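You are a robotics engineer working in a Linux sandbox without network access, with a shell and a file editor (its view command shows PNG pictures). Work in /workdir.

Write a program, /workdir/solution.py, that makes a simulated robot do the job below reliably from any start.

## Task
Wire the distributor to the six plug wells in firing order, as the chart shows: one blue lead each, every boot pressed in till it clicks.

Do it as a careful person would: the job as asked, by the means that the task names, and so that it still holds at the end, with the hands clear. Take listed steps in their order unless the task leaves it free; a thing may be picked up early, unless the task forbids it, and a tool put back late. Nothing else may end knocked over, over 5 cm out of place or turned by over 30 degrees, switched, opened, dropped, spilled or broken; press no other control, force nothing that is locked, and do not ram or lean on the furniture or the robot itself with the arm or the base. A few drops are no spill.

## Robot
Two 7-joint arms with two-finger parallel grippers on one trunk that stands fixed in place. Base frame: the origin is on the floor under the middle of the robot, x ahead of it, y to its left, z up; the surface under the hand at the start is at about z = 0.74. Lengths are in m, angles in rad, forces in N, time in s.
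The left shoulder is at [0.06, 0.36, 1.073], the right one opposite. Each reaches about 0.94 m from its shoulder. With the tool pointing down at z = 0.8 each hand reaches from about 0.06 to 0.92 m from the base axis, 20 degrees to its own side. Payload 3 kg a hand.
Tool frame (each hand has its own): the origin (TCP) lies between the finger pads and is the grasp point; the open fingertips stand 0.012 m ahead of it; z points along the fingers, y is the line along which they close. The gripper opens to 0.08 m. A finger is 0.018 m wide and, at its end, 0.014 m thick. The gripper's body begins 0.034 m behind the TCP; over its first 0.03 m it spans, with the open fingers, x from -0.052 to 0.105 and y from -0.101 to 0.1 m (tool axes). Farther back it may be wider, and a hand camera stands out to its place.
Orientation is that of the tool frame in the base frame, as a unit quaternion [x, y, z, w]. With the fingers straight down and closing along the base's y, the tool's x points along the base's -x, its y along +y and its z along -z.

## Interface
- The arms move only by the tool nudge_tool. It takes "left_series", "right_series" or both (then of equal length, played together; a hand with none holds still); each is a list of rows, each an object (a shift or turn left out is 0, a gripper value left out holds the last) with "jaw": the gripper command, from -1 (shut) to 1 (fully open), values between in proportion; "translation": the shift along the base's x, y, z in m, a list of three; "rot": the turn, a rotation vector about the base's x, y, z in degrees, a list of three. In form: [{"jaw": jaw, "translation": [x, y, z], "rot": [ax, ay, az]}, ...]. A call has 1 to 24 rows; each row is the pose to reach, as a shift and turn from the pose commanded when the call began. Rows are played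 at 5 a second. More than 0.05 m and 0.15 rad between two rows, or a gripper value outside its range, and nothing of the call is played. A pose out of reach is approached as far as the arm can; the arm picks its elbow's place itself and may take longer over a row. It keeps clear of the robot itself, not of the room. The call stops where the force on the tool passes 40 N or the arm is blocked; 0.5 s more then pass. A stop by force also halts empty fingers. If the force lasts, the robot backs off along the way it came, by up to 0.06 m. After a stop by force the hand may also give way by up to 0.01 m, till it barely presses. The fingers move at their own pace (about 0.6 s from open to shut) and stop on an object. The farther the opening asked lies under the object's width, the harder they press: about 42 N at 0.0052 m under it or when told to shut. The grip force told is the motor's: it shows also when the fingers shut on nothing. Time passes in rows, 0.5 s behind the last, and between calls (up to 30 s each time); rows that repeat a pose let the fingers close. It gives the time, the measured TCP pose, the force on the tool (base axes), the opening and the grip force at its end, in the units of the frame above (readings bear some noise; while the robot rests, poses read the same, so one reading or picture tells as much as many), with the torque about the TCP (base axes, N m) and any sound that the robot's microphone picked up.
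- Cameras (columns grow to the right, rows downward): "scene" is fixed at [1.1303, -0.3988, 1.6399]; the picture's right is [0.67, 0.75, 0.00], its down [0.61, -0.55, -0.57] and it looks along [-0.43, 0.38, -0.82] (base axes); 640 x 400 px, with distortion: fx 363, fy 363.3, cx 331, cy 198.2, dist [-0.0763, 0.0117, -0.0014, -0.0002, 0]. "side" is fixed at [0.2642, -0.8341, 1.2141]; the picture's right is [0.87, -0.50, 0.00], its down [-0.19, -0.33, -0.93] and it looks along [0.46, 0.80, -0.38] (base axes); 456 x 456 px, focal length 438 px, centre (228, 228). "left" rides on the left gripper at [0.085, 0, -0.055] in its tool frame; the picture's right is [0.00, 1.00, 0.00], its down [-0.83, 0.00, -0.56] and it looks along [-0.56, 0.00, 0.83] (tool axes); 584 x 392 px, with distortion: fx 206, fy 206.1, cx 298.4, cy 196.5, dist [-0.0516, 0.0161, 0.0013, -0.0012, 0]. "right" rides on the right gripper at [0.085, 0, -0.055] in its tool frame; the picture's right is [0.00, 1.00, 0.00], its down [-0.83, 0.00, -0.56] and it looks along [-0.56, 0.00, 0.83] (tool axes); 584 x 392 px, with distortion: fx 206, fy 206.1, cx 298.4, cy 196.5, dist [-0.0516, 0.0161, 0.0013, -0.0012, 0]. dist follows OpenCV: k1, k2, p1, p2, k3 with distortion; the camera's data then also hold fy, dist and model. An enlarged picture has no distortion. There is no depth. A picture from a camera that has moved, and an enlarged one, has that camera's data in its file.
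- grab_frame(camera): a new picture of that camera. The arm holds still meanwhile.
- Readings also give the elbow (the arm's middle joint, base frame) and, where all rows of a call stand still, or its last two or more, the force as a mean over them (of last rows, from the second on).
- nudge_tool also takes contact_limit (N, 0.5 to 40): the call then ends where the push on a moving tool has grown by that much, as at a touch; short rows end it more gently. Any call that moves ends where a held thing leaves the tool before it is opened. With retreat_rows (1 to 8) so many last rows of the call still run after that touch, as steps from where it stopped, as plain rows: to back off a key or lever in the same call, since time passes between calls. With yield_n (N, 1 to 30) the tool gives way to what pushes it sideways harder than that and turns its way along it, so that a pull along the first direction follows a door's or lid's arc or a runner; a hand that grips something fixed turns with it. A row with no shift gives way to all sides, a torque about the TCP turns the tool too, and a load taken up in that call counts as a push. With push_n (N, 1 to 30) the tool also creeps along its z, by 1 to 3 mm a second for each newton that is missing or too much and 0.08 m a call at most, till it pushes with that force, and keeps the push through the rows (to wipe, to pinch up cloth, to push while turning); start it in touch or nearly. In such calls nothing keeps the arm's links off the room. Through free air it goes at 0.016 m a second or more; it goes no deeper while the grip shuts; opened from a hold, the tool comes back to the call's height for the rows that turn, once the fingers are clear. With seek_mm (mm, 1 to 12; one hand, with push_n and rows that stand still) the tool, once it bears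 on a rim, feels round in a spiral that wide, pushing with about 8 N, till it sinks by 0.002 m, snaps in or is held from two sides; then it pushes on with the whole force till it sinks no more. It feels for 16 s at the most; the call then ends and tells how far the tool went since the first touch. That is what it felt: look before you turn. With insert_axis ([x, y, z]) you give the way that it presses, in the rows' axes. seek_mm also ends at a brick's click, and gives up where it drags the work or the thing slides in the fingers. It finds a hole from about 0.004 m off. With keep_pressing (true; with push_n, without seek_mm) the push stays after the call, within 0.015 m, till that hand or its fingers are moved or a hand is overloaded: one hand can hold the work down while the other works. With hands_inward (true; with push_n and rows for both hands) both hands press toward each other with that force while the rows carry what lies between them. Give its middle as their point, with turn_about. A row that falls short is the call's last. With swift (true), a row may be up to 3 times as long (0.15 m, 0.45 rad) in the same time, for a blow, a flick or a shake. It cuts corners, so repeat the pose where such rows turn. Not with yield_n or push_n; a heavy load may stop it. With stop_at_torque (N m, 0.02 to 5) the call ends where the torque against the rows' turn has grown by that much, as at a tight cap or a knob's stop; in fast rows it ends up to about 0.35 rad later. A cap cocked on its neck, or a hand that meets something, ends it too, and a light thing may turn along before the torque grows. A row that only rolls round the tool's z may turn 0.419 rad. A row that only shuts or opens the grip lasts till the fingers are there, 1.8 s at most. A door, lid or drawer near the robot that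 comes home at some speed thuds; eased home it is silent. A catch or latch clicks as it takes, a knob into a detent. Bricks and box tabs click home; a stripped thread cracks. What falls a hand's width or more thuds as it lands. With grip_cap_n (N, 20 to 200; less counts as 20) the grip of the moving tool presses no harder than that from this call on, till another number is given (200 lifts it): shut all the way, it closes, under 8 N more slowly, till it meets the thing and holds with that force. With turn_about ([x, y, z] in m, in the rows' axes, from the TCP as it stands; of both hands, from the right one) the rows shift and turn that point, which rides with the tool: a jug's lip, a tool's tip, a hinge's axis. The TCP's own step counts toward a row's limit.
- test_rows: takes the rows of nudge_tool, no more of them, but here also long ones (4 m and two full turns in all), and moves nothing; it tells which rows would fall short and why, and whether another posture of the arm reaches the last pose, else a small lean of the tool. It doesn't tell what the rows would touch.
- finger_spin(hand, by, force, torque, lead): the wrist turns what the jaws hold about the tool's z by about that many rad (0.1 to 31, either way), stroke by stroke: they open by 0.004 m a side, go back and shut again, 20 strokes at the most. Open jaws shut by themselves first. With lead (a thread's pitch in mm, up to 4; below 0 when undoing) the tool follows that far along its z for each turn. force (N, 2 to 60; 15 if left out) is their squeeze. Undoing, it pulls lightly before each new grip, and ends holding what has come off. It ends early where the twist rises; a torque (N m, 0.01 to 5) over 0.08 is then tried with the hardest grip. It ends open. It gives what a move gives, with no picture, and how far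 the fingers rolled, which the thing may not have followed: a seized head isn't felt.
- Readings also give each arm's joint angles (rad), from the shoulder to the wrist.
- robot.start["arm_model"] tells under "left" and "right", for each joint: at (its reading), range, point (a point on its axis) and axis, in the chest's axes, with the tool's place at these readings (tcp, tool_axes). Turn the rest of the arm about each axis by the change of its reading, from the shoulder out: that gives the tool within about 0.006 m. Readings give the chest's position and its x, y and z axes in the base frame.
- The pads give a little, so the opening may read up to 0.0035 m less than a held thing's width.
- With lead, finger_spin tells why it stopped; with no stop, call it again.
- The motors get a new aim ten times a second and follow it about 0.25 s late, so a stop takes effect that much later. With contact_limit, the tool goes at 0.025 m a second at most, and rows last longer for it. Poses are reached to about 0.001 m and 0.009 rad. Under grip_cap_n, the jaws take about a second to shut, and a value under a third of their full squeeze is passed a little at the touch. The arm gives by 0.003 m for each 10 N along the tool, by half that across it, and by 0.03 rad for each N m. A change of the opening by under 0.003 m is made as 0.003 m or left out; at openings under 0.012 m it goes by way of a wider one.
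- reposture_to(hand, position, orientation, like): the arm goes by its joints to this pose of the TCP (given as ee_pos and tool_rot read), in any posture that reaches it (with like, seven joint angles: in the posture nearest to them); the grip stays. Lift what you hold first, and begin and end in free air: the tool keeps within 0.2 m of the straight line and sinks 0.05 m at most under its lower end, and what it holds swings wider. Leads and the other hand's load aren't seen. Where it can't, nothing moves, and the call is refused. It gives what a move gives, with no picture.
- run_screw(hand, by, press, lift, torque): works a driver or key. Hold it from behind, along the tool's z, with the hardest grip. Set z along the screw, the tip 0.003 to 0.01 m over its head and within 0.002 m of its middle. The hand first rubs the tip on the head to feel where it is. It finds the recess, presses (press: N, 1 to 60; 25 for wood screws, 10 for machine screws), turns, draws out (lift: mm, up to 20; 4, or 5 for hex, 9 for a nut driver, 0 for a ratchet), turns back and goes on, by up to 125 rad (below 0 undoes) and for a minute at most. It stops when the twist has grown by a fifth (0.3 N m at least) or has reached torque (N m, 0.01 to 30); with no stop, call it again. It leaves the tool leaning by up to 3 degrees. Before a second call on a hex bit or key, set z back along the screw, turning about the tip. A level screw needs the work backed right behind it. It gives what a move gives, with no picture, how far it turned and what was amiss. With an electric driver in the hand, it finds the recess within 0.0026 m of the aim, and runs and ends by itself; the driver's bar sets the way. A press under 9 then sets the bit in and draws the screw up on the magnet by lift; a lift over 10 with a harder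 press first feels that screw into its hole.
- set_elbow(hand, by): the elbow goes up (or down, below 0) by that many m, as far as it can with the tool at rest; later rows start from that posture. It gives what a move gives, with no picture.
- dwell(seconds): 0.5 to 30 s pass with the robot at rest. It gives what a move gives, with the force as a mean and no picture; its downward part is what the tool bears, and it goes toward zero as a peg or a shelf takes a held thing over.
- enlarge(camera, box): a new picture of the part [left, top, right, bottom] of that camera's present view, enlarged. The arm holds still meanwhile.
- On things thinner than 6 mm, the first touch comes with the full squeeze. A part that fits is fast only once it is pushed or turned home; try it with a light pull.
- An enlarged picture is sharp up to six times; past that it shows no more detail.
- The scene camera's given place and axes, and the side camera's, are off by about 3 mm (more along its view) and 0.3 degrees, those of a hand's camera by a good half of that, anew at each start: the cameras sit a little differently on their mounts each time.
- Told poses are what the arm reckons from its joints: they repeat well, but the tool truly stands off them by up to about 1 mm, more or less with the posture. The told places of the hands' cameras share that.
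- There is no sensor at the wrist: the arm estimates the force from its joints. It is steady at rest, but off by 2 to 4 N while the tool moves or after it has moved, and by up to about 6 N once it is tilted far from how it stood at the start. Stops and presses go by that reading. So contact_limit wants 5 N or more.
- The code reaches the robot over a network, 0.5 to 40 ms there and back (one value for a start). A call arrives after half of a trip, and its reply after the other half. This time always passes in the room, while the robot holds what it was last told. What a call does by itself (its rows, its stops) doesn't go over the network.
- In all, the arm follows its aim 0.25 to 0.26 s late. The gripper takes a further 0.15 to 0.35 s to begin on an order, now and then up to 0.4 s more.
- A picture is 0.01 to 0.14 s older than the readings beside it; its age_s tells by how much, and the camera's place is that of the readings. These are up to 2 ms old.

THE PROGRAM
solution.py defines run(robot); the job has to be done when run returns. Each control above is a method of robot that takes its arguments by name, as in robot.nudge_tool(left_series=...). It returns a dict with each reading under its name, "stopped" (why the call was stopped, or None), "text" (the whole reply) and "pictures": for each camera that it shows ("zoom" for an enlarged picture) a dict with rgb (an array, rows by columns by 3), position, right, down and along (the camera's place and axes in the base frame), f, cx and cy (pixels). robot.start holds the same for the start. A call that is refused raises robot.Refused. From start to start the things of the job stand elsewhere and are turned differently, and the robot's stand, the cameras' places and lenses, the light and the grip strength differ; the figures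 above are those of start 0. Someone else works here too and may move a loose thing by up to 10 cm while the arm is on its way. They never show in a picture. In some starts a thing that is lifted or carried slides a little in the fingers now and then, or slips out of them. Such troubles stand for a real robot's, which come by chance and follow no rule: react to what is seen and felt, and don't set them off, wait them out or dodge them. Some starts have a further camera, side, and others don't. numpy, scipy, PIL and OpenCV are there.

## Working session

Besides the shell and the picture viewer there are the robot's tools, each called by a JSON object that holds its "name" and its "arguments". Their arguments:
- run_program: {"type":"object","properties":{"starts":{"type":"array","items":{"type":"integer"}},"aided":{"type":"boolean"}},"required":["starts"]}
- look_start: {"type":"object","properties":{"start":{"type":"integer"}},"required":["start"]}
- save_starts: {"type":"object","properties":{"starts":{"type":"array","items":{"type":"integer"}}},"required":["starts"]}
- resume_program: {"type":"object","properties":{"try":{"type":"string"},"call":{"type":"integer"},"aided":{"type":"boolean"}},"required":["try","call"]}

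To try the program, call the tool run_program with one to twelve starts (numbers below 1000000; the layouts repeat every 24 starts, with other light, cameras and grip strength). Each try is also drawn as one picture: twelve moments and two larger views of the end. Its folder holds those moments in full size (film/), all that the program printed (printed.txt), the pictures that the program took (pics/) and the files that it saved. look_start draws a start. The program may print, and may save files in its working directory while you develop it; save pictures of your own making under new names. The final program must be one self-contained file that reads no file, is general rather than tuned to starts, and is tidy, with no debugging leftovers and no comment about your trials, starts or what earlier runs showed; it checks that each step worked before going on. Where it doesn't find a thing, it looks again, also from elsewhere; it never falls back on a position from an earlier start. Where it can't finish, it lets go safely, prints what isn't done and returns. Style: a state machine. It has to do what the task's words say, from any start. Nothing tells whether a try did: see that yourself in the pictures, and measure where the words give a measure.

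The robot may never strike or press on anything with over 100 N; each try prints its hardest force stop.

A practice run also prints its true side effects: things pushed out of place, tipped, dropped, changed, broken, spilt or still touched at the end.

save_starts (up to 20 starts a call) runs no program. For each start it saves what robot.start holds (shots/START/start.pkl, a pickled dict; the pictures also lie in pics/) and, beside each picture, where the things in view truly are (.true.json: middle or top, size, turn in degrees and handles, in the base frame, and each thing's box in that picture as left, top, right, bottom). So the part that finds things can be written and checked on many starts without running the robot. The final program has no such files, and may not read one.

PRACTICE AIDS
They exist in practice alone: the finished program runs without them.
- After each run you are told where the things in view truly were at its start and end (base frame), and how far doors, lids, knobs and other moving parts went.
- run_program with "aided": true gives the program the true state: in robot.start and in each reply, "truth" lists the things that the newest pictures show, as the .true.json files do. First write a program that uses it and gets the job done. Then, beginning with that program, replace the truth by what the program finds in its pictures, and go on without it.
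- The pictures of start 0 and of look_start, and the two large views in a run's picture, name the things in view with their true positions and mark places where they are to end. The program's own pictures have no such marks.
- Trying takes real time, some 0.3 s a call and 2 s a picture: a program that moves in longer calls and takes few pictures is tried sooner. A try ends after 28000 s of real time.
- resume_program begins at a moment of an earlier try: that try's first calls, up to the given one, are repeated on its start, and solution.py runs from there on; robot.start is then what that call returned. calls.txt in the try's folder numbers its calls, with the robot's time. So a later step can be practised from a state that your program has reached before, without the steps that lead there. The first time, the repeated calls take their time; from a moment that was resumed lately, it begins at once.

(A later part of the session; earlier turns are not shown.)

```bash
cd /workdir && cat src/c_block.py src/d_boot.py
```

```text
# ---------------------------------------------------------------- the tester

class Tester:
    """The block's foot, its turn, and the bearing of the yellow tower (degrees)."""

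    def __init__(self, foot, yaw, first_tower):
        self.foot, self.yaw, self.first_tower = np.array(foot, float), yaw, first_tower
        self.axes = turn(Z, yaw)

    def well(self, number):
        return self.foot + self.axes @ WELLS[number]

    def tower(self, number):
        bearing = self.first_tower - 60 * FIRING_ORDER.index(number)
        return self.foot + turn(Z, bearing) @ X * TOWER_RING + Z * TOWER_HEIGHT

    def sockets(self):
        return np.array([self.tower(n) for n in WELLS] + [self.well(n) for n in WELLS])


def cap_candidates(views):
    """Places where the pictures agree on a red disc of the cap's size, best first."""
    step = 0.003
    points = level_patch(np.array([0.6, 0.0, TABLE_Z + CAP_HEIGHT]), 0.42, step)
    radius = np.linalg.norm(level_patch(np.zeros(3), 1.4 * CAP_RADIUS, step), axis=-1)
    disc, ring = radius < CAP_RADIUS, (radius > 1.1 * CAP_RADIUS) & (radius < 1.4 * CAP_RADIUS)
    kernel = disc / disc.sum() - ring / ring.sum()
    votes = np.zeros(points.shape[:2], np.float32)
    for view in views:
        red = view.sample(view.red, points) * view.shows(points)
        votes += np.maximum(cv2.filter2D(red, -1, kernel), 0) ** 2
    found = []
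    while votes.max() > 0.1 and len(found) < 3:
        best = points[np.unravel_index(votes.argmax(), votes.shape)]
        found.append(np.array([best[0], best[1], TABLE_Z]))
        votes[np.linalg.norm(points - best, axis=-1) < 0.09] = 0
    return found


def hole_response(view, points, step):
    """How much each point of a level patch looks like the middle of a socket's hole."""
    offset = (np.linalg.norm(level_patch(np.zeros(3), 0.007, step), axis=-1) - HOLE_RADIUS) / max(step, 0.0004)
    weight = np.exp(-offset ** 2 / 2)
    kernel = weight * (offset - np.average(offset, weights=weight))
    response = cv2.filter2D(-view.sample(view.shade, points), -1, kernel / np.abs(kernel).sum())
    return response * view.shows(points, 8)


def match_tester(view, foot):
    """The tester near a guessed foot, from the pattern of its twelve holes, or None."""
    step, reach, half = 0.001, 45, 200

    def best_fit(height, patterns):
        response = hole_response(view, level_patch(foot + Z * height, half * step, step), step)
        response = cv2.dilate(np.clip(response, 0, 0.15), np.ones((3, 3), np.uint8))
        response = cv2.GaussianBlur(response, (0, 0), 0.8)
        sums = np.array([sum(response[i - reach:i + reach + 1, j - reach:j + reach + 1]
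                             for i, j in np.rint(pattern[:, :2] / step).astype(int) + half)
                         for pattern in patterns])
        return sums / 6

    yaws, bearings = np.arange(-45, 45, 0.5), np.arange(0, 60, 1.5)
    wells = best_fit(WELLS[1][2], [np.array(list(WELLS.values())) @ turn(Z, yaw).T for yaw in yaws])
    towers = best_fit(TOWER_HEIGHT, [np.array([turn(Z, b + 60 * k) @ X * TOWER_RING for k in range(6)])
                                     for b in bearings])
    both = wells.max(0) + towers.max(0)
    i, j = np.unravel_index(both.argmax(), both.shape)
    if wells[:, i, j].max() < 0.07:
        return None
    foot = foot + np.array([i - reach, j - reach, 0]) * step
    six = bearings[towers[:, i, j].argmax()] + 60 * np.arange(6)
    rim = np.array([turn(Z, a) @ X * 0.008 for a in range(0, 360, 20)])
    tops = np.array([foot + turn(Z, b) @ X * TOWER_RING + Z * TOWER_HEIGHT for b in six])
    yellow = view.sample(view.brass, np.concatenate([tops[:, None] + rim, tops[:, None] + rim - 0.008 * Z], 1)).mean(1)
    if yellow.max() < 0.2 + np.sort(yellow)[-2]:
        return None
    return Tester(foot, yaws[wells[:, i, j].argmax()], six[yellow.argmax()])


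def hole_pixels(view, tester):
    """The socket holes that a picture shows clearly: (socket index, pixel)."""
    step, found = 0.0002, []
    for index, socket in enumerate(tester.sockets()):
        points = level_patch(socket, 0.014, step)
        response = hole_response(view, points, step)[35:-35, 35:-35]
        if response.max() > 0.1:
            i, j = np.unravel_index(response.argmax(), response.shape)
            found.append((index, view.project(points[i + 35, j + 35])))
    return found


def calibrate(tester, sightings):
    """Fits the tester and both hand cameras' mounting errors to (hand, view, holes) sightings."""

    def unpack(v):
        return (Tester(tester.foot + v[:3], tester.yaw + np.degrees(v[3]), tester.first_tower + np.degrees(v[4])),
                {"left": v[5:11], "right": v[11:17]})

    def residuals(v):
        fitted, mounts = unpack(v)
        sockets = fitted.sockets()
        errors = [[(fitted.foot[2] - TABLE_Z) / 0.0003]]
        for hand, view, holes in sightings:
            view.place(mounts[hand])
            for index, pixel in holes:
                scale = np.linalg.norm(sockets[index] - view.position) / view.picture["f"]
                errors.append((view.project(sockets[index]) - pixel) * scale / 0.0005)
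        errors += [mount / np.repeat([0.0015, 0.002], 3) for mount in mounts.values()]
        return np.concatenate(errors)

    return unpack(least_squares(residuals, np.zeros(17), loss="soft_l1", x_scale=0.001).x)


def find_chart(view, foot):
    """Points all over the chart's board, which stands behind the tester, or None."""

    def on_board(across_and_up):
        return np.reshape(across_and_up, (-1, 2)) @ [Y, turn(Y, CHART_LEAN) @ Z]

    def border(grow):
        sides = grid([-CHART_HALF_WIDTH - grow, CHART_HALF_WIDTH + grow], np.linspace(0.03, 0.21, 5))
        return np.concatenate([on_board(sides), on_board(grid(np.linspace(-0.19, 0.19, 10), [-grow]))])

    def circle(radius):
        return on_board([(turn(Z, a) @ X * radius)[:2] + [0, DISC_UP] for a in range(0, 360, 30)])

    places = foot + grid(np.arange(0.1, 0.36, 0.006), np.arange(-0.25, 0.25, 0.006), [0]).reshape(-1, 1, 3)
    fits = []
    for yaw in range(-36, 37, 2):
        axes = turn(Z, yaw)
        outside, inside = (view.sample(view.shade, places + border(grow) @ axes.T) for grow in (0.007, -0.007))
        disc, rim = (view.sample(view.red, places + circle(DISC_RADIUS + grow) @ axes.T) for grow in (-0.006, 0.008))
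        scores = np.tanh((outside - inside) / 0.3).mean(1) + (disc - rim).mean(1)
        fits.append((scores.max(), places[scores.argmax()], axes))
    score, place, axes = max(fits, key=lambda fit: fit[0])
    board = grid(np.linspace(-CHART_HALF_WIDTH, CHART_HALF_WIDTH, 36), np.linspace(0, CHART_SLANT, 24))
    return place + on_board(board) @ axes.T if score > 0.9 else None


# ---------------------------------------------------------------- boots

class Boot:
    """A boot's middle, the direction of its pin, and how well the pictures bore it out."""

    def __init__(self, centre, axis, score=0.0):
        self.centre, self.axis, self.score = np.array(centre, float), unit(axis), score

    def at(self, station):
        return self.centre + station * self.axis

    def spine(self):
        return self.at(np.linspace(TAIL + 0.006, TIP - 0.006, 6)[:, None])

    def to_base(self, pose):
        return Boot(pose.to_base(self.centre), pose.axes @ self.axis, self.score)

    def to_tool(self, pose):
        return Boot(pose.to_tool(self.centre), self.axis @ pose.axes, self.score)


def outline(*rows):
    """Mirrors rows of outline points to both sides of the axis."""
    rows = np.array(rows, float)
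    return np.concatenate([rows, rows * [1, -1, 1, 1, -1, 1, 1]])


# Outline points by colour: station, offset across, bulge along the axis of a rim seen with the
# pin toward / away from the camera, outward normal (across, along), weight.
BOOT_OUTLINE = {
    "brass": outline(*[(s, PIN_RADIUS, 0, 0, 1, 0, 1) for s in (0.016, 0.019, 0.022)],
                     (TIP, 0.0012, 0.003, 0.003, 0, 1, 1.2),
                     (FACE, 0.0012, -PIN_RADIUS, 0.008, 0, -1, 1)),
    "shade": outline(*[(s, BOOT_RADIUS, 0, 0, 1, 0, 0.6) for s in (0.008, 0.003, -0.003, -0.009)],
                     (FACE, 0.0062, 0.0055, 0.0055, 0, 1, 0.6),
                     (-0.017, 0.0076, 0, 0, 0.93, -0.38, 0.6),
                     (-0.022, 0.0055, 0, 0, 0.93, -0.38, 0.6)),
    "blue": outline((TAIL, 0.001, -NECK_RADIUS, CABLE_RADIUS, 0, 1, 2),
                    *[(s, CABLE_RADIUS, 0, 0, 1, 0, 1) for s in (-0.030, -0.035)]),
}


def outline_match(view, centres, axes, gap):
    """For many poses at once: how well colours change across the boot's outline, up to 1."""
    total = weights = 0
    for colour, rows in BOOT_OUTLINE.items():
        station, offset, toward, away, out_across, out_along, weight = rows.T
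        spine = centres[:, None] + station[:, None] * axes[:, None]
        sight = unit(spine - view.position)
        across = unit(np.cross(axes[:, None], sight))
        along = np.cross(sight, across)
        facing = -np.sum(axes[:, None] * sight, -1)
        edge = spine + offset[:, None] * across + np.where(facing > 0, toward * facing, -away * facing)[..., None] * along
        normal = out_across[:, None] * across + out_along[:, None] * along
        image = getattr(view, colour)
        for reach in (gap, gap / 2):
            step = view.sample(image, edge - reach * normal) - view.sample(image, edge + reach * normal)
            total = total + (np.tanh(step / 0.3) if colour == "shade" else step) @ weight
            weights += weight.sum()
    return total / weights


def fit_boot(views, guess, shift=0.004, swing=15.0, penalty=None):
    """Refines a boot's pose by a shrinking random search; penalty(centres, axes) holds what is known."""
    rng = np.random.default_rng(0)
    origin = np.r_[guess.centre, guess.axis * 0.025]
    spread = np.diag(np.repeat([shift, np.radians(swing) * 0.025], 3) ** 2)
    for gap in np.geomspace(max(shift, 0.002), 0.0008, 14):
        trials = rng.multivariate_normal(origin, spread, 240)
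        trials[:, 3:] = unit(trials[:, 3:]) * 0.025
        centres, axes = trials[:, :3], unit(trials[:, 3:])
        scores = np.mean([outline_match(view, centres, axes, gap) for view in views], 0)
        if penalty:
            scores -= penalty(centres, axes)
        best = trials[np.argsort(-scores)[:24]]
        spread = 0.3 * spread + 0.7 * (best - origin).T @ (best - origin) / len(best) + 1e-9 * np.eye(6)
        origin = best.mean(0)
    boot = Boot(origin[:3], origin[3:])
    boot.score = np.mean([outline_match(view, boot.centre[None], boot.axis[None], 0.002) for view in views])
    return boot


def fit_lying_boot(view, boot):
    """Refines a boot in one close picture, keeping to its known height and slope."""
    return fit_boot([view], boot, 0.003, 6, lambda centres, axes: (
        ((centres[:, 2] - boot.centre[2]) / 0.003) ** 2 + ((axes[:, 2] - boot.axis[2]) / 0.15) ** 2))


def fit_held_boot(view, pose, boot):
    """Refines a boot that lies between the pads of the hand whose camera took the picture."""
    across = pose.axes[:, 1]
    return fit_boot([view], boot, 0.004, 10, lambda centres, axes: (
        ((centres - pose.position) @ across / 0.004) ** 2 + (axes @ across / 0.2) ** 2))


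def settled(boot):
    """A boot that is at about the table's height lies flat on it."""
    if boot.centre[2] > TABLE_Z + BOOT_RADIUS + 0.004:
        return boot
    return Boot([*boot.centre[:2], TABLE_Z + BOOT_RADIUS], boot.axis * [1, 1, 0], boot.score)


def brass_spots(view):
    """Lines of sight to the small brass patches of a picture."""
    _, _, stats, middles = cv2.connectedComponentsWithStats((view.brass > 0.5).astype(np.uint8))
    area = stats[1:, cv2.CC_STAT_AREA] / view.picture["f"] ** 2
    return view.rays(middles[1:][(area > 2e-5) & (area < 0.03) & (stats[1:, cv2.CC_STAT_AREA] >= 5)])


def sphere_directions(count):
    k = np.arange(count) + 0.5
    height, bearing = 1 - 2 * k / count, k * np.pi * (3 - np.sqrt(5))
    return np.stack([np.sqrt(1 - height ** 2) * np.cos(bearing), np.sqrt(1 - height ** 2) * np.sin(bearing), height], 1)


def crossings(first, second):
    """Points where lines of sight to brass from two pictures nearly meet."""
    a, b = brass_spots(first)[:, None], brass_spots(second)[None]
    base = second.position - first.position
    cosine = np.sum(a * b, -1)
    reach = (a @ base - cosine * (b @ base)) / np.maximum(1 - cosine ** 2, 1e-6)
    on_a = first.position + reach[..., None] * a
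    on_b = second.position + (reach * cosine - b @ base)[..., None] * b
    return ((on_a + on_b) / 2)[(distance(on_a, on_b) < 0.009) & (reach > 0.05)]


def find_boots(views, allowed):
    """The boots with bare pins that the pictures agree on, best first; allowed(points) bounds the search."""
    pins = np.concatenate([crossings(*pair) for pair in combinations(views, 2)])
    axes, seeds = sphere_directions(500), []
    for pin in pins[allowed(pins)]:
        centres = pin - axes * (TIP + FACE) / 2
        scores = np.mean([outline_match(view, centres, axes, 0.004) for view in views], 0)
        seeds.append(Boot(centres[scores.argmax()], axes[scores.argmax()], scores.max()))
    fitted = []
    for seed in sorted(seeds, key=lambda seed: -seed.score)[:24]:
        if seed.score > 0.15 and all(distance(seed.centre, boot.centre) > 0.012 for boot in fitted):
            fitted.append(fit_boot(views, seed, 0.003))
    boots = []
    for boot in sorted(fitted, key=lambda boot: -boot.score):
        taken = any(angle_between(boot.at(TIP) - view.position, known.at(TIP) - view.position) < 1.2
                    for view in views for known in boots)
        if boot.score > 0.42 and not taken:
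            boots.append(boot)
    return boots


def trace_cable(views, boot):
    """Follows the blue line that leaves a boot lying on the table, by a beam search."""
    step, bends = 0.0075, np.radians(np.linspace(-18, 18, 7))
    paths = np.array([[[*boot.at(TAIL)[:2], TABLE_Z + CABLE_RADIUS + 0.002]]])
    headings, scores = np.array([np.arctan2(-boot.axis[1], -boot.axis[0])]), np.zeros(1)
    for _ in range(round(CABLE_LENGTH / step)):
        turned = headings[:, None] + bends
        ends = paths[:, -1:] + step * np.stack([np.cos(turned), np.sin(turned), 0 * turned], -1)
        gained = scores[:, None] + np.mean([view.sample(view.blue, ends) for view in views], 0) - 2 * bends ** 2
        rows, columns = np.unravel_index(np.argsort(-gained, axis=None)[:150], gained.shape)
        paths = np.concatenate([paths[rows], ends[rows, columns][:, None]], 1)
        headings, scores = turned[rows, columns], gained[rows, columns]
    return paths[0]
```

```bash
cd /workdir && cat src/e_room.py src/f_rig.py
```

```text
# ---------------------------------------------------------------- room for the hand

RELEASE_OPENING = 0.028


def hand_boxes(opening, approach):
    """The hand as boxes (low and high corner) in its tool frame, drawn out along its way in."""
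    inner = opening / 2
    fingers = [[(-0.009, inner, -0.010), (0.009, inner + 0.014, 0.012)],
               [(-0.009, -inner - 0.014, -0.010), (0.009, -inner, 0.012)],
               [(-0.010, inner, -0.036), (0.010, inner + 0.024, -0.010)],
               [(-0.010, -inner - 0.024, -0.036), (0.010, -inner, -0.010)]]
    body = [[(-0.021, -0.101, -0.100), (0.021, 0.101, -0.037)],
            [(-0.052, -0.020, -0.100), (0.0, 0.020, -0.045)],
            [(0.080, -0.022, -0.060), (0.097, 0.022, -0.048)],
            [(0.0, -0.022, -0.100), (0.109, 0.022, -0.061)],
            [(-0.046, -0.046, -0.210), (0.046, 0.046, -0.100)],
            [(-0.060, -0.060, -0.300), (0.060, 0.060, -0.170)]]
    boxes = np.array(fingers + body)
    boxes[:, 0, 2] -= approach
    return boxes


def clearance(pose, boxes, balls):
    """The least gap between the hand and balls given as rows of x, y, z and radius."""
    balls = balls[distance(balls[:, :3], pose.backed(0.12).position) < 0.25]
    gaps = np.abs(pose.to_tool(balls[:, :3])[:, None] - boxes.mean(1)) - (boxes[:, 1] - boxes[:, 0]) / 2
    signed = np.linalg.norm(np.maximum(gaps, 0), axis=-1) + np.minimum(gaps.max(-1), 0)
    return (signed - balls[:, 3:]).min(initial=0.05)


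def table_clearance(pose, boxes):
    up = pose.axes[2]
    return pose.position[2] + np.minimum(boxes[:, 0] * up, boxes[:, 1] * up).sum(1).min() - TABLE_Z


def balls(points, radius):
    points = np.reshape(points, (-1, 3))
    return np.c_[points, np.full(len(points), radius)]


def tester_balls(tester):
    """The block, its cap and its sockets."""
    r = 0.004
    x, y = (np.linspace(r - half, half - r, round(half / 0.005)) for half in BLOCK_HALF)
    z = np.linspace(r, BLOCK_HEIGHT - r, 5)
    block = [grid(x, y, z[-1:]), grid(x[[0, -1]], y, z), grid(x, y[[0, -1]], z)]
    cap = [turn(Z, a) @ X * (ring - r) + Z * (CAP_HEIGHT - r - drop) for a in range(0, 360, 8)
           for ring, drop in ((0.03, 0), (0.045, 0), (CAP_RADIUS - 0.006, 0), (CAP_RADIUS, 0.012))]
    posts = [socket + turn(Z, a) @ X * (SOCKET_RADIUS - r) - Z * (r + drop) for socket in tester.sockets()
             for a in range(0, 360, 45) for drop in (0, 0.012, 0.024)]
    own = np.concatenate([part.reshape(-1, 3) for part in block] + [cap])
    return balls(np.concatenate([tester.foot + own @ tester.axes.T, posts]), r)


def seated(socket):
    """The boot as it stands when it is home in a socket."""
    return Boot(socket + Z * (TIP - PLUG_DEPTH), -Z)


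def arch(first, second):
    """The line that the springy cable takes between two boots."""
    t = np.linspace(0, 1, 36)[:, None]
    a, b = first.at(TAIL), second.at(TAIL)
    curves = [(1 - t) ** 3 * a + 3 * t * (1 - t) ** 2 * (a - reach * first.axis)
              + 3 * t ** 2 * (1 - t) * (b - reach * second.axis) + t ** 3 * b for reach in np.arange(0.02, 0.2, 0.005)]
    return min(curves, key=lambda curve: abs(distance(curve[1:], curve[:-1]).sum() - CABLE_LENGTH))


def grip_at(lean, aside=0.007):
    """A boot in the tool frame, held at its waist with the pin on the camera's side."""
    axis = turn(Y, -lean) @ X
    return Boot(0.0065 * axis - aside * np.cross(Y, axis), axis)


def pose_for(boot, side, grip):
    """The tool pose that holds a boot with a given grip, with the hand on a given side of it."""
    axes = frame(boot.axis, side) @ frame(grip.axis, np.cross(Y, grip.axis)).T
    return Pose(boot.centre - axes @ grip.centre, axes)


def lying_grasps(boot, fixed, loose):
    """Ways to take a lying boot with a grip that can plug it: (cost, pose, grip, opening)."""
    bearing = angle_between(boot.axis * [1, 1, 0], -X)
    for lean, roll, yaw, opening in product((42, 30), (0, -6, 6), (0, -12, 12), (0.036, 0.027)):
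        turned = Boot(boot.centre, turn(Z, yaw) @ boot.axis)
        grip = grip_at(lean, 0.008 + abs(roll) * 0.0002)
        pose, boxes = pose_for(turned, turn(turned.axis, roll) @ Z, grip), hand_boxes(opening, 0.06)
        room = clearance(pose, boxes, fixed)
        if bearing < 125 and room > 0.003 and table_clearance(pose, boxes) > -0.001:
            awkward = (42 - lean) / 24 + abs(roll) / 12 + abs(yaw) / 12 + (0.036 - opening) * 30 + (bearing / 90) ** 2
            tight = 100 * max(0.008 - room, 0) + 600 * max(0.002 - clearance(pose, boxes, loose), 0)
            yield awkward + tight, pose, grip, opening


def towing_grasps(boot, cable, fixed, loose):
    """Ways to pinch a lying lead anywhere: (cost, pose, length of lead on the camera's side, opening)."""
    stations = np.linspace(0, CABLE_LENGTH, len(cable)) - TAIL
    holds = [(boot.centre, boot.axis, 0.0, 2 * BOOT_RADIUS)]
    holds += [(cable[k], unit(cable[k - 1] - cable[k + 1]), stations[k], 2 * CABLE_RADIUS) for k in range(2, len(cable) - 2, 2)]
    for (point, along, station, width), sign, yaw, lean in product(holds, (1, -1), (0, 25, -25, 50, -50), (0, -18, 18)):
        heading = turn(Z, yaw) @ unit(sign * along * [1, 1, 0])
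        if angle_between(heading, -X) > 100:
            continue
        opening = (width + 0.012 + 0.018 * np.sin(np.radians(abs(yaw)))) / np.cos(np.radians(yaw))
        pose = pose_for(Boot(point, heading), Z, Boot(0.008 * Z, turn(Y, -lean) @ X))
        boxes = hand_boxes(opening, 0.08)
        pose = pose.shifted(Z * (0.0005 - table_clearance(pose, boxes)))
        room = clearance(pose, boxes, fixed)
        if room > 0.003:
            ahead = station if sign > 0 else CABLE_LENGTH - 2 * TAIL - station
            tight = 150 * max(0.012 - room, 0) + 600 * max(0.002 - clearance(pose, boxes, loose), 0)
            yield abs(yaw) / 25 + abs(lean) / 30 + 10 * ahead + tight, pose, ahead, opening


def seat_poses(socket, grip, preferred, fixed, arches):
    """Tool poses that put a held boot home in a socket without touching anything firm, best first."""
    boxes = np.concatenate([hand_boxes(RELEASE_OPENING, 0.05), hand_boxes(2 * BOOT_RADIUS, 0)[:2]])
    options = []
    for swing in range(-130, 131, 10):
        pose = pose_for(seated(socket), turn(Z, swing) @ preferred, grip)
        room = clearance(pose, boxes, fixed)
        if room > 0:
            brushing = max(0.015 - clearance(pose, boxes, arches), 0)
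            options.append((abs(swing) / 40 + 200 * max(0.005 - room, 0) + 30 * brushing, pose))
    return [pose for _, pose in sorted(options, key=lambda option: option[0])]


# ---------------------------------------------------------------- the robot

class Setback(Exception):
    """A step did not go as planned."""


class Rig:
    """Both arms and their cameras."""

    def __init__(self, robot):
        self.robot, self.readings = robot, robot.start
        pictures = robot.start["pictures"]
        self.gains = {name: white_gains(picture) for name, picture in pictures.items()}
        self.mounts = {hand: np.zeros(6) for hand in HANDS}
        self.first_views = {name: View(picture, gains=self.gains[name]) for name, picture in pictures.items()}
        self.first_poses = {hand: self.pose(hand) for hand in HANDS}

    def pose(self, hand):
        return Pose(self.readings[hand + "_ee_pos"], Rotation.from_quat(self.readings[hand + "_tool_rot"]).as_matrix())

    def opening(self, hand):
        return self.readings[hand + "_opening"]

    def series(self, paths):
        """Poses as the rows of a call."""
        return {hand + "_series": [{"translation": list(pose.position - self.pose(hand).position),
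                                    "rot": list(np.degrees(self.pose(hand).turn_to(pose)))} for pose in path]
                for hand, path in paths.items()}

    def reaches(self, paths):
        try:
            return "every row is in reach" in self.robot.test_rows(**self.series(paths))["text"]
        except self.robot.Refused:
            return False

    def move(self, paths, step=0.044, opening=None, **options):
        """Leads hands through their lists of poses together, starting and ending gently."""
        paths = {hand: [self.pose(hand), *path] for hand, path in paths.items()}
        legs = np.max([[max(distance(a.position, b.position) / step, np.linalg.norm(a.turn_to(b)) / 0.13, 1e-3)
                        for a, b in zip(path, path[1:])] for path in paths.values()], 0)
        marks = np.r_[0, np.cumsum(legs)]
        calls = int(np.ceil(marks[-1] / 22))
        count = int(np.ceil(marks[-1] / calls)) + 2
        speeds = np.minimum(np.minimum(np.arange(count) + 1, np.arange(count, 0, -1)), 3)
        for call in range(calls):
            progress = np.interp((call + np.cumsum(speeds) / speeds.sum()) * marks[-1] / calls, marks, range(len(marks)))
            leg = np.minimum(progress.astype(int), len(legs) - 1)
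            rows = {hand: [path[k].toward(path[k + 1], share) for k, share in zip(leg, progress - leg)]
                    for hand, path in paths.items()}
            series = self.series(rows)
            if opening is not None:
                for hand_rows in series.values():
                    hand_rows[0]["jaw"] = opening / 0.04 - 1
            self.readings = self.robot.nudge_tool(**series, **options)
            if not all(self.is_at(hand, rows[hand][-1]) for hand in rows):
                raise Setback(self.readings["stopped"] or "the arm fell short")

    def is_at(self, hand, pose):
        now = self.pose(hand)
        return distance(now.position, pose.position) < 0.005 and np.linalg.norm(now.turn_to(pose)) < 0.04

    def grip(self, hand, opening):
        self.readings = self.robot.nudge_tool(**{hand + "_series": [{"jaw": opening / 0.04 - 1}, {}, {}]})

    def press_home(self, hand):
        """Feels for the hole under the held pin and pushes it in. True if a click was heard."""
        self.readings = self.robot.nudge_tool(**{hand + "_series": [{}] * 3}, push_n=25, seek_mm=7, insert_axis=[0, 0, -1])
        return "snap" in self.readings["text"].partition("heard")[2]

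    def rest(self, seconds):
        self.readings = self.robot.dwell(seconds=seconds)

    def look(self, hand, points):
        """An enlarged picture of some points by a hand's camera."""
        first = self.first_views[hand]
        points = self.first_poses[hand].to_base(self.pose(hand).to_tool(np.reshape(points, (-1, 3))))
        pixels, size = first.project(points), first.grey.shape[::-1]
        low, high = np.clip(pixels.min(0), 0, size), np.clip(pixels.max(0), 0, size)
        if (high - low).min() < 20:
            raise Setback("the place is out of the camera's sight")
        picture = self.robot.enlarge(camera=hand, box=[int(v) for v in (*low, *high)])["pictures"]["zoom"]
        return View(picture, self.mounts[hand], self.gains[hand])


def around(centre, half):
    """The corners of a cube."""
    return centre + half * np.array(list(product((-1, 1), repeat=3)))
```

```bash
cd /workdir && cat src/g_job.py src/z_debug.py
```

```text
# ---------------------------------------------------------------- the job

# Far towers first: the hand comes to the cap from the robot's side.
LEAD_ORDER = (2, 5, 3, 4, 6, 1)
ENDS = ("tower", "well")
TRAVEL_Z = TABLE_Z + 0.34
CATCH_GRIP = grip_at(47)
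HOVER = Z * (PLUG_DEPTH + 0.004)
MOST_SETBACKS = 30

# Camera stations: place from the tester's foot (y toward the hand's own side), yaw and pitch.
PARKED = ((-0.20, 0.33, 0.38), 0, 5)
SIDE_STATIONS = ((PARKED, ((-0.16, 0.21, 0.35), 0, 5)),
                 (((-0.10, 0.36, 0.36), 30, 12), ((-0.14, 0.18, 0.38), 0, 15), ((-0.02, 0.27, 0.38), 0, 10)))
TESTER_STATIONS = (((-0.14, 0.03, 0.31), 0, 8), ((-0.04, 0.15, 0.31), 80, 8), ((-0.03, 0.27, 0.28), 85, -22))
CHART_STATION = ((-0.17, 0.08, 0.33), 5, -22)


def cheapest(options, count=10):
    return sorted(options, key=lambda option: option[0])[:count]


class Job:
    """The state machine: each state does one step, checks it, and returns the next state."""

    def __init__(self, robot):
        self.rig = Rig(robot)
        self.tester = self.chart = None
        self.number = None      # the lead in work
        self.grips = {}         # hand: the boot it holds, in its tool frame
        self.plugged = set()    # (end, number) of the boots that have clicked home
        self.plan = None        # the chosen way to take a lying lead
        self.tried = []         # where lying leads have been reached for
        self.misses = Counter()

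    def run(self):
        state, setbacks = self.find_tester, 0
        while state:
            try:
                state = state()
            except (Setback, self.rig.robot.Refused) as setback:
                print(f"Setback in {state.__name__}: {setback}")
                setbacks += 1
                self.misses[state.__name__, self.number] += 1
                state = None if state == self.give_up else self.recover if setbacks < MOST_SETBACKS else self.give_up
        missing = [f"{end} {number}" for number in WELLS for end in ENDS if (end, number) not in self.plugged]
        print("Not plugged: " + ", ".join(missing) if missing else "All six leads are plugged in.")

    # ---- what is where

    def station(self, hand, station, foot=None):
        place, yaw, pitch = station
        axes = turn(Z, -SIDE[hand] * yaw) @ turn(Y, pitch) @ FINGERS_DOWN
        foot = self.tester.foot if foot is None else foot
        return Pose(foot + np.multiply(place, [1, SIDE[hand], 1]) - axes @ CAMERA_AT, axes)

    def hand_for(self, end):
        well_hand = "left" if WELLS[self.number][1] > 0 else "right"
        return well_hand if end == "well" else OTHER[well_hand]

    def socket(self, end, number):
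        return self.tester.tower(number) if end == "tower" else self.tester.well(number)

    def ends_plugged(self, number):
        return [end for end in ENDS if (end, number) in self.plugged]

    def held(self, hand):
        return self.grips[hand].to_base(self.rig.pose(hand))

    def presented(self, hand):
        """Where a hand holds its boot out, so that the other end hangs before the other hand."""
        outward = SIDE[hand] * Y
        return Boot(self.tester.foot + 0.1 * outward + np.array([-0.15, 0, 0.4]), outward - Z)

    def hanging(self, hand):
        """Where that other end comes to rest for this hand."""
        outward = SIDE[hand] * Y
        return Boot(self.presented(OTHER[hand]).centre + 0.215 * outward - 0.13 * Z, 0.45 * outward - Z)

    def fixed_balls(self, but=None):
        boots = [seated(self.socket(*key)).spine() for key in self.plugged if key != but]
        return np.concatenate([tester_balls(self.tester), balls(boots, BOOT_RADIUS), balls(self.chart, 0.012)])

    def arch_balls(self):
        done = [number for number in WELLS if len(self.ends_plugged(number)) == 2]
        return balls([arch(seated(self.tester.tower(n)), seated(self.tester.well(n))) for n in done], CABLE_RADIUS)

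    def seat_pose(self, end, grip):
        """The best reachable pose for plugging or unplugging an end of the lead in work, or None."""
        hand, socket = self.hand_for(end), self.socket(end, self.number)
        preferred = -X if end == "tower" else SIDE[hand] * Y
        poses = seat_poses(socket, grip, preferred, self.fixed_balls(but=(end, self.number)), self.arch_balls())
        for pose in poses[:8]:
            if self.rig.reaches({hand: [pose.backed(0.07).raised(TRAVEL_Z), pose.backed(0.07), pose]}):
                return pose
        return None

    # ---- small steps

    def park(self, hand):
        pose = self.rig.pose(hand)
        self.rig.move({hand: [pose.raised(TRAVEL_Z), self.station(hand, PARKED)]})

    def let_go(self, hand):
        self.grips.pop(hand, None)
        self.rig.grip(hand, max(RELEASE_OPENING, self.rig.opening(hand)))
        self.rig.move({hand: [self.rig.pose(hand).backed(0.07)]}, step=0.02)

    def close_on_boot(self, hand, grip):
        self.rig.grip(hand, 0)
        if not 0.014 < self.rig.opening(hand) < 0.021:
            raise Setback("the fingers did not close on a boot")
        self.grips[hand] = grip

    def reach_down(self, hand, pose):
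        self.rig.move({hand: [pose.backed(0.02)]}, step=0.02, contact_limit=12)
        self.rig.move({hand: [pose]}, step=0.004, contact_limit=8)

    def check_grip(self, hand):
        """Measures how the boot sits in the fingers. False if it can no longer be plugged like that."""
        if self.rig.opening(hand) < 0.003:
            raise Setback("the lead has left the fingers")
        pose, held = self.rig.pose(hand), self.held(hand)
        boot = fit_held_boot(self.rig.look(hand, around(held.centre, 0.03)), pose, held)
        if boot.score < 0.5 or self.rig.opening(hand) < 0.014:
            return False
        self.grips[hand] = boot.to_tool(pose)
        return True

    def press_in(self, end):
        """From just over the socket: pushes the boot home, and lets go once it has clicked at full depth."""
        hand, socket = self.hand_for(end), self.socket(end, self.number)
        clicked = self.rig.press_home(hand)
        if not clicked or self.held(hand).at(TIP)[2] > socket[2] - 0.006:
            self.rig.move({hand: [self.rig.pose(hand).shifted(0.025 * Z)]}, step=0.004)
            raise Setback("no click")
        self.plugged.add((end, self.number))
        self.let_go(hand)
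        self.park(hand)

    # ---- states

    def find_tester(self):
        rig = self.rig
        for foot in cap_candidates(rig.first_views.values()):
            rig.move({hand: [self.station(hand, PARKED, foot)] for hand in HANDS})
            sightings = []
            for hand in HANDS:
                if self.chart is None:
                    rig.move({hand: [self.station(hand, CHART_STATION, foot)]})
                    self.chart = find_chart(rig.look(hand, foot + grid([0.1, 0.4], [-0.35, 0.35], [0, 0.25])), foot)
                for station in TESTER_STATIONS:
                    rig.move({hand: [self.station(hand, station, foot)]})
                    sightings.append((hand, rig.look(hand, foot + grid([-0.09, 0.09], [-0.15, 0.15], [0.09]))))
                rig.move({hand: [self.station(hand, PARKED, foot)]})
            tester = next(filter(None, (match_tester(view, foot) for _, view in sightings)), None)
            if tester:
                self.tester, rig.mounts = calibrate(tester, [(h, view, hole_pixels(view, tester)) for h, view in sightings])
                return self.decide
        return self.give_up

    def decide(self):
        unfinished = [number for number in LEAD_ORDER if len(self.ends_plugged(number)) < 2]
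        if not unfinished:
            return self.inspect
        self.number = unfinished[0]
        if self.ends_plugged(self.number):
            return self.plug_well if self.grips else self.unplug
        return (self.find_lead, self.present, self.plug_tower)[len(self.grips)]

    def find_lead(self):
        """Looks over the table, the well's side first, and chooses how to take a lead."""
        rig, foot = self.rig, self.tester.foot
        for stations, hand in product(SIDE_STATIONS, (self.hand_for("well"), self.hand_for("tower"))):
            views = []
            for station in stations:
                rig.move({hand: [self.station(hand, station)]})
                views.append(rig.look(hand, foot + grid([-0.27, 0.33], [SIDE[hand] * 0.08, SIDE[hand] * 0.52], [0])))
            direct, towing = self.grasp_options(views)
            for cost, state, boot, pose, *rest in cheapest(direct + towing):
                if rig.reaches({hand: [pose.backed(0.06).raised(TRAVEL_Z), pose.backed(0.06), pose]}):
                    self.plan = hand, boot, pose, *rest
                    self.tried.append(pose.position)
                    return state
            self.park(hand)
        return self.give_up

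    def grasp_options(self, views):
        boots = find_boots(views, lambda p: (p[:, 2] > TABLE_Z - 0.01) & (p[:, 2] < TABLE_Z + 0.27))
        boots = [settled(boot) for boot in boots]
        cables = [trace_cable(views, boot) for boot in boots]
        fixed, arches = self.fixed_balls(), self.arch_balls()
        leads = []
        for boot, cable in zip(boots, cables):
            others = [(b, c) for b, c in zip(boots, cables) if b is not boot and distance(b.at(TAIL), cable[-1]) > 0.025]
            leads.append((boot, cable, np.concatenate([balls([b.spine() for b, _ in others], BOOT_RADIUS),
                                                       balls([c for _, c in others], CABLE_RADIUS), arches])))

        def repeats(pose):
            return sum(distance(pose.position, place) < 0.02 for place in self.tried)

        direct = [(cost + 2 * repeats(pose), self.pick, boot, pose, *rest) for boot, _, loose in leads
                  for cost, pose, *rest in lying_grasps(boot, fixed, loose)]
        if direct and cheapest(direct)[0][0] < 4:
            return direct, []
        towing = [(cost + 2 * repeats(pose), self.tow, boot, pose, *rest) for boot, cable, loose in leads
                  for cost, pose, *rest in towing_grasps(boot, cable, fixed, loose)]
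        return ([] if towing else direct), towing

    def tow(self):
        """Moves a lead that lies too tight to the open table beside the tester."""
        rig = self.rig
        hand, _, pose, ahead, opening = self.plan
        rig.move({hand: [pose.backed(0.07).raised(TRAVEL_Z), pose.backed(0.07)]}, opening=opening)
        self.reach_down(hand, pose)
        rig.grip(hand, 0)
        if rig.opening(hand) < 0.002:
            raise Setback("the fingers closed on nothing")
        heading = pose.axes[:, 0] * [1, 1, 0]
        place = self.tester.foot + np.array([ahead - 0.15, SIDE[hand] * 0.31, pose.position[2] - TABLE_Z + 0.008])
        goal = Pose(place, frame(-X, Z) @ frame(heading, Z).T @ pose.axes)
        rig.move({hand: [pose.shifted(0.08 * Z), goal.shifted(0.07 * Z), goal]}, step=0.015)
        self.let_go(hand)
        self.park(hand)
        return self.find_lead

    def pick(self):
        rig = self.rig
        hand, boot, pose, grip, opening = self.plan
        rig.move({hand: [pose.backed(0.05).raised(TRAVEL_Z - 0.04), pose.backed(0.05)]}, opening=opening)
        seen = fit_lying_boot(rig.look(hand, around(boot.centre, 0.035)), boot)
        if seen.score < 0.45:
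            raise Setback("the boot is not where it was seen")
        pose = pose.shifted(seen.centre - boot.centre)
        self.reach_down(hand, pose)
        self.close_on_boot(hand, grip)
        aloft = Boot([*seen.centre[:2], TABLE_Z + 0.42], unit(seen.axis * [1, 1, 0]) - Z)
        rig.move({hand: [pose.shifted(0.12 * Z), pose_for(aloft, Z, grip)]}, step=0.03)
        return self.present

    def present(self):
        (hand,) = self.grips
        pose = self.rig.pose(hand).raised(TABLE_Z + 0.4)
        self.rig.move({hand: [pose, pose_for(self.presented(hand), SIDE[hand] * Y, self.grips[hand])]}, step=0.03)
        return self.catch

    def catch(self):
        """The free hand takes the hanging boot out of the air."""
        rig, hand = self.rig, OTHER[next(iter(self.grips))]
        outward, expected = SIDE[hand] * Y, self.hanging(hand)
        wider = 0.04 * min(self.misses["catch", self.number], 2)
        views = []
        for side in (outward - X, outward):
            rig.move({hand: [pose_for(expected, side, CATCH_GRIP).backed(0.1).shifted((0.04 + wider) * unit(side))]}, opening=0.05)
            if not views:
                rig.rest(3.5)
            views.append(rig.look(hand, around(expected.centre, 0.06 + wider)))
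        boots = find_boots(views, lambda p: (distance(p, expected.centre) < 0.2) & (distance(p, self.held(OTHER[hand]).centre) > 0.08))
        if not boots:
            raise Setback("no hanging boot was seen")
        side = outward - 0.5 * X
        rig.move({hand: [pose_for(boots[0], side, CATCH_GRIP).backed(0.045)]}, step=0.03)
        boot = fit_boot(views + [rig.look(hand, around(boots[0].centre, 0.035))], boots[0], 0.002, 5)
        if boot.score < 0.5:
            raise Setback("the hanging boot has moved")
        pose = pose_for(boot, side, CATCH_GRIP)
        rig.move({hand: [pose.backed(0.03), pose]}, step=0.015)
        self.close_on_boot(hand, CATCH_GRIP)
        return self.plug_tower

    def regrip(self, hand):
        """With both ends held: this hand lets its end hang, to catch it anew."""
        keeper = OTHER[hand]
        goals = {keeper: pose_for(self.presented(keeper), SIDE[keeper] * Y, self.grips[keeper]),
                 hand: pose_for(self.hanging(hand), SIDE[hand] * Y - 0.5 * X, CATCH_GRIP)}
        self.rig.move({h: [self.rig.pose(h).raised(TABLE_Z + 0.29), goals[h]] for h in HANDS}, step=0.03)
        self.let_go(hand)
        raise Setback(f"the {hand} hand's grip will not do")

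    def plug_tower(self):
        """One hand plugs the tower while the other holds the far end over its well."""
        rig, hand, helper = self.rig, self.hand_for("tower"), self.hand_for("well")
        tower, well = (self.socket(end, self.number) for end in ENDS)
        if not (self.check_grip(helper) and seat_poses(well, self.grips[helper], SIDE[helper] * Y, self.fixed_balls(), self.arch_balls())):
            return self.regrip(helper)
        seat = self.check_grip(hand) and self.seat_pose("tower", self.grips[hand])
        if not seat:
            return self.regrip(hand)
        outward, across = SIDE[helper] * Y, well - tower
        place = well + 0.13 * Z - X * across[0] / 2 + outward * max(0.04, 0.14 - abs(across[1]))
        waiting = pose_for(Boot(place, 0.6 * outward - Z), outward, self.grips[helper])
        way_in = seat.shifted(HOVER).backed(0.05)
        rig.move({hand: [way_in.backed(0.025).raised(TABLE_Z + 0.29), way_in],
                  helper: [waiting.shifted(0.11 * Z - 0.03 * X), waiting]}, step=0.03)
        self.finish_approach("tower", seat)
        return self.decide

    def finish_approach(self, end, seat):
        """Measures the grip once more, as the boot may have slid on the way, and plugs it."""
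        hand, socket = self.hand_for(end), self.socket(end, self.number)
        side = seat.axes @ np.cross(Y, self.grips[hand].axis)
        if not self.check_grip(hand):
            raise Setback("the boot has slid in the fingers")
        poses = seat_poses(socket, self.grips[hand], side, self.fixed_balls(), self.arch_balls())
        if not poses:
            raise Setback("the boot has slid in the fingers")
        self.rig.move({hand: [poses[0].shifted(HOVER)]}, step=0.01)
        self.press_in(end)

    def plug_well(self):
        hand = self.hand_for("well")
        outward = SIDE[hand] * Y
        usable = self.misses["plug_well", self.number] % 3 < 2 and self.check_grip(hand)
        seat = usable and self.seat_pose("well", self.grips[hand])
        if not seat:
            self.let_go(hand)
            raise Setback("the grip will not do")
        hover = seat.shifted(HOVER)
        self.rig.move({hand: [hover.shifted(0.09 * Z + 0.02 * outward), hover.shifted(0.02 * Z + 0.01 * outward)]}, step=0.025)
        self.finish_approach("well", seat)
        return self.decide

    def unplug(self):
        """Takes a lead whose other end has got loose back out, to begin it anew."""
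        rig, (end,) = self.rig, self.ends_plugged(self.number)
        hand, pose = self.hand_for(end), self.seat_pose(end, CATCH_GRIP)
        if not pose:
            return self.give_up
        rig.move({hand: [pose.backed(0.08).raised(TRAVEL_Z), pose.backed(0.06)]}, opening=RELEASE_OPENING)
        self.reach_down(hand, pose)
        self.close_on_boot(hand, CATCH_GRIP)
        self.plugged.remove((end, self.number))
        rig.move({hand: [pose.shifted(0.025 * Z)]}, step=0.004)
        rig.move({hand: [pose.shifted(0.025 * Z).backed(0.05)]}, step=0.02)
        return self.present

    def recover(self):
        """Takes stock of what the hands hold, and brings the empty ones clear."""
        for hand in HANDS:
            if hand not in self.grips or self.rig.opening(hand) < 0.003:
                if not self.tester or not self.rig.is_at(hand, self.station(hand, PARKED)):
                    self.let_go(hand)
                    if self.tester:
                        self.park(hand)
        return self.decide if self.tester else self.find_tester

    def inspect(self):
        rig = self.rig
        for hand in HANDS:
            for station in (((-0.16, 0.21, 0.35), 0, 5), ((0.0, 0.33, 0.25), 85, -22)):
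                rig.move({hand: [self.station(hand, station)]})
                rig.look(hand, self.tester.foot + grid([-0.09, 0.09], [-0.15, 0.15], [0.09, 0.15]))
            self.park(hand)
        return None

    def give_up(self):
        for hand in list(self.grips):
            self.let_go(hand)
        return None


def run(robot):
    Job(robot).run()


# ---- development only
import pickle as _pk, time as _tm, functools as _ft
np.set_printoptions(precision=4, suppress=True, linewidth=200)
_LOG = open('log.txt', 'w')
_N = [0]
def _log(*a):
    print(*a, file=_LOG); _LOG.flush()
class _Spy:
    def __init__(s, r): s._r = r; s.start = r.start; s.Refused = r.Refused; s.t = 0
    def __getattr__(s, name):
        f = getattr(s._r, name)
        def g(**kw):
            _N[0] += 1
            o = f(**kw)
            if 'time_s' in o: s.t = o['time_s']
            ex = [l for l in o['text'].split('\n') if l and not l.startswith(('left_', 'right_', 'chest', 'time', 'left joints', 'right joints', 'stops so', 'every row is in'))]
            if name in ('nudge_tool', 'test_rows', 'reposture_to', 'dwell') and (ex or o['stopped']):
                _log('   !', _N[0], name, [k[0] for k in kw if k.endswith('series')], o['stopped'], ' | '.join(ex)[:400])
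            return o
        return g
def _wrap(cls, name, after):
    f = getattr(cls, name) if isinstance(cls, type) else cls[name]
    @_ft.wraps(f)
    def g(*a, **k):
        r = f(*a, **k); after(r, *a, **k); return r
    setattr(cls, name, g) if isinstance(cls, type) else cls.__setitem__(name, g)
def _bs(b): return f'{b.centre} {b.axis.round(2)} {b.score:.2f}'
def _after_look(v, rig, hand, pts):
    if v is not None:
        _pk.dump(dict(picture=v.picture, mount=rig.mounts[hand], gains=rig.gains[hand], hand=hand, poses={h: (rig.pose(h).position, rig.pose(h).axes) for h in HANDS}, pts=pts), open(f'view{_N[0]:03d}.pkl', 'wb'))
    _log('   look', _N[0], hand, 'none' if v is None else '')
_wrap(Rig, 'look', _after_look)
_wrap(Rig, 'grip', lambda r, rig, h, w: _log('   grip', _N[0], h, w, '->', rig.opening(h), rig.readings[h + '_finger_force'], 'F', rig.readings[h + '_contact_force']))
_wrap(globals(), 'find_boots', lambda r, *a, **k: [_log('   boot', _bs(b)) for b in r])
_JOB = [None]
def _after_press(r, rig, h):
    j = _JOB[0]; b = j.held(h); S = j.tester.sockets(); s = S[distance(S, b.at(TIP)).argmin()]
    _log('   pressed', _N[0], r, 'tip-socket', b.at(TIP) - s, 'F', rig.readings[h + '_contact_force'], 'q', rig.readings[h + '_joint angles'])
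_wrap(Rig, 'press_home', _after_press)

def _after_held(r, view, pose, boot):
    t = r.to_tool(pose); _log('   held', _bs(t), 'lean %.1f' % np.degrees(np.arctan2(t.axis[2], t.axis[0])), 'tip moved', (r.at(TIP) - boot.at(TIP)) @ pose.axes)
_wrap(globals(), 'fit_held_boot', _after_held)
_wrap(globals(), 'fit_lying_boot', lambda r, v, b: _log('   lying', _bs(r), 'moved', r.centre - b.centre))
def _after_seat(r, job, end, grip):
    if r: h = r.axes @ np.cross(Y, grip.axis); _log('   seat bearing %.0f' % np.degrees(np.arctan2(h[1], h[0])))
_wrap(Job, 'seat_pose', _after_seat)
_STATES = ('find_tester', 'find_lead', 'tow', 'pick', 'present', 'catch', 'plug_tower', 'plug_well', 'unplug', 'recover', 'inspect', 'give_up')
_SEQ = []; _SPY = [None]
class _Stop(BaseException): pass
def _state(name):
    f = getattr(Job, name)
    @_ft.wraps(f)
    def g(job):
        _log(f'== {name} lead {job.number} call {_N[0]} t {_SPY[0].t:.0f}'); _SEQ.append(name)
        if job.tester: _pk.dump({k: v for k, v in vars(job).items() if k not in ('rig', 'tester', 'grips', 'plan')} | dict(tester=(job.tester.foot, job.tester.yaw, job.tester.first_tower), grips={h: (b.centre, b.axis) for h, b in job.grips.items()}, mounts=job.rig.mounts, state=name), open(f'state{_N[0]:03d}.pkl', 'wb'))
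        if len(_SEQ) > MAX_STATES: raise _Stop()
        if name in ('pick', 'tow'): _log('   plan', job.plan[0], _bs(job.plan[1]), 'tcp', job.plan[2].position, 'z', job.plan[2].axes[:, 2].round(2), 'x', job.plan[2].axes[:, 0].round(2), job.plan[-1])
        try: r = f(job)
        except (Setback, _SPY[0].Refused) as e:
            _log('   SETBACK', _N[0], e, {h: (job.rig.pose(h).position, job.rig.opening(h), job.rig.readings[h + '_contact_force']) for h in HANDS}); raise
        if name == 'find_tester' and job.tester: _log('   tester', job.tester.foot, '%.2f %.2f' % (job.tester.yaw, job.tester.first_tower), job.rig.mounts, 'chart', job.chart is not None and job.chart[[0, -24], :2].ravel())
        return r
    setattr(Job, name, g)
for _s in _STATES: _state(_s)
MAX_STATES = 150
RESUME = None
def run(robot):
    spy = _SPY[0] = _Spy(robot); t0 = _tm.time()
    if RESUME:
        d = _pk.load(open('/workdir/runs/%s/state%03d.pkl' % RESUME, 'rb')); now = robot.start; _N[0] = RESUME[1]
        spy.start = _pk.load(open('/workdir/runs/%s/start.pkl' % RESUME[0], 'rb'))
    _pk.dump(spy.start, open('start.pkl', 'wb'))
    job = _JOB[0] = Job(spy)
    if RESUME:
        job.rig.mounts = d.pop('mounts'); job.tester = Tester(*d.pop('tester')); job.grips = {h: Boot(*b) for h, b in d.pop('grips').items()}
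        name = d.pop('state'); vars(job).update(d); job.rig.rest(0.5); job.find_tester = getattr(job, name)
    try: job.run()
    except _Stop: pass
    finally: print('plugged', len(job.plugged), 'states', len(_SEQ), 'real', round(_tm.time() - t0))
```

```bash
cd /workdir && cat dev.py show.py lg.sh; ls runs; ls; nproc
```

```text
import glob,pickle,os,sys,time
exec(''.join(open(f).read() for f in sorted(glob.glob('/workdir/src/[a-y]_*.py'))))
from lib_dev import truth,pk,sheet
np.set_printoptions(precision=4,suppress=True,linewidth=170)
def survey(run):
    d=pk(run,'data'); pics=d['start']['pictures']; gains={k:white_gains(p) for k,p in pics.items()}
    foot=cap_candidates([View(p,gains=gains[k]) for k,p in pics.items()])[0]
    T=match_tester(View(d['cal'][0][1],gains=gains['left']),foot)
    S=[(h,View(p,gains=gains[h])) for h,p in d['cal']]; S=[(h,v,hole_pixels(v,T)) for h,v in S]
    T,m=calibrate(T,S)
    return d,T,m,gains
def draw_boot(im,v,b,col=(0,255,0)):
    p=v.project(np.array([b.at(TIP),b.at(FACE),b.at(TAIL)])).astype(int)
    cv2.line(im,tuple(map(int,p[0])),tuple(map(int,p[2])),col,1); cv2.circle(im,tuple(map(int,p[1])),2,col,-1)
def vw(run,n):
    d=pk(run,f'view{n:03d}'); v=View(d['picture'],d['mount'],d['gains']); v.poses={h:Pose(*p) for h,p in d['poses'].items()}; v.hand=d['hand']; v.pts=d['pts']; return v
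def bs(b): return f'{b.centre} {b.axis.round(2)} {b.score:.2f}'
def draw_outline(v,b):
    im=v.picture['rgb'].copy(); centres=b.centre[None]; axes=b.axis[None]
    for colour, rows in BOOT_OUTLINE.items():
        station, offset, toward, away, out_across, out_along, weight = rows.T
        spine = centres[:, None] + station[:, None] * axes[:, None]
        sight = unit(spine - v.position); across = unit(np.cross(axes[:, None], sight)); along = np.cross(sight, across)
        facing = -np.sum(axes[:, None] * sight, -1)
        edge = spine + offset[:, None] * across + np.where(facing > 0, toward * facing, -away * facing)[..., None] * along
        for p in v.project(edge[0]): cv2.circle(im,(int(p[0]*16),int(p[1]*16)),24,(0,255,0),-1,cv2.LINE_AA,4)
    return im
import sys,glob,pickle,cv2
from lib_dev import sheet
run=sys.argv[1]; lo,hi=(int(a) for a in sys.argv[2:4]) if len(sys.argv)>2 else (0,9999)
ims=[]
for f in sorted(glob.glob(f'runs/{run}/view*.pkl'),key=lambda f:int(f.split('view')[1][:-4])):
    n=int(f.split('view')[1][:-4])
    if lo<=n<=hi:
        d=pickle.load(open(f,'rb')); im=d['picture']['rgb'].copy(); cv2.putText(im,f"{n} {d['hand']}",(5,25),0,0.9,(255,255,0),2); ims.append(im)
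sheet(ims,'v/a.png',4,400,268)
#!/bin/bash
# compact log
grep -v -e '   look' runs/$1/log.txt | sed -E 's/stopped in row [0-9]+ \([a-z]+ hand\): //g; s/; the commanded pose is now the measured one//g; s/\| it sank.*//; s/it sank and bears again, or is held from two sides/SANK/; s/the (left|right) tool went since the first touch/went/; s/array//g; s/nudge_tool //' | cut -c1-${2:-230}
003_start0
004_start0
005_start0
006_start0
007_start0
008_start1
008_start17
008_start2
008_start21
009_start0
010_start0
011_start0
011_start14
012_start14
013_start0
013_start14
014_start0
__pycache__
base.py
build.sh
dev.py
exp.py
fitblock.py
kin.py
layouts.pkl
lg.sh
lib_dev.py
pics
runs
shots
show.py
solution.py
src
start0
t1.py
t2.py
t3.py
t4.py
v
2
```

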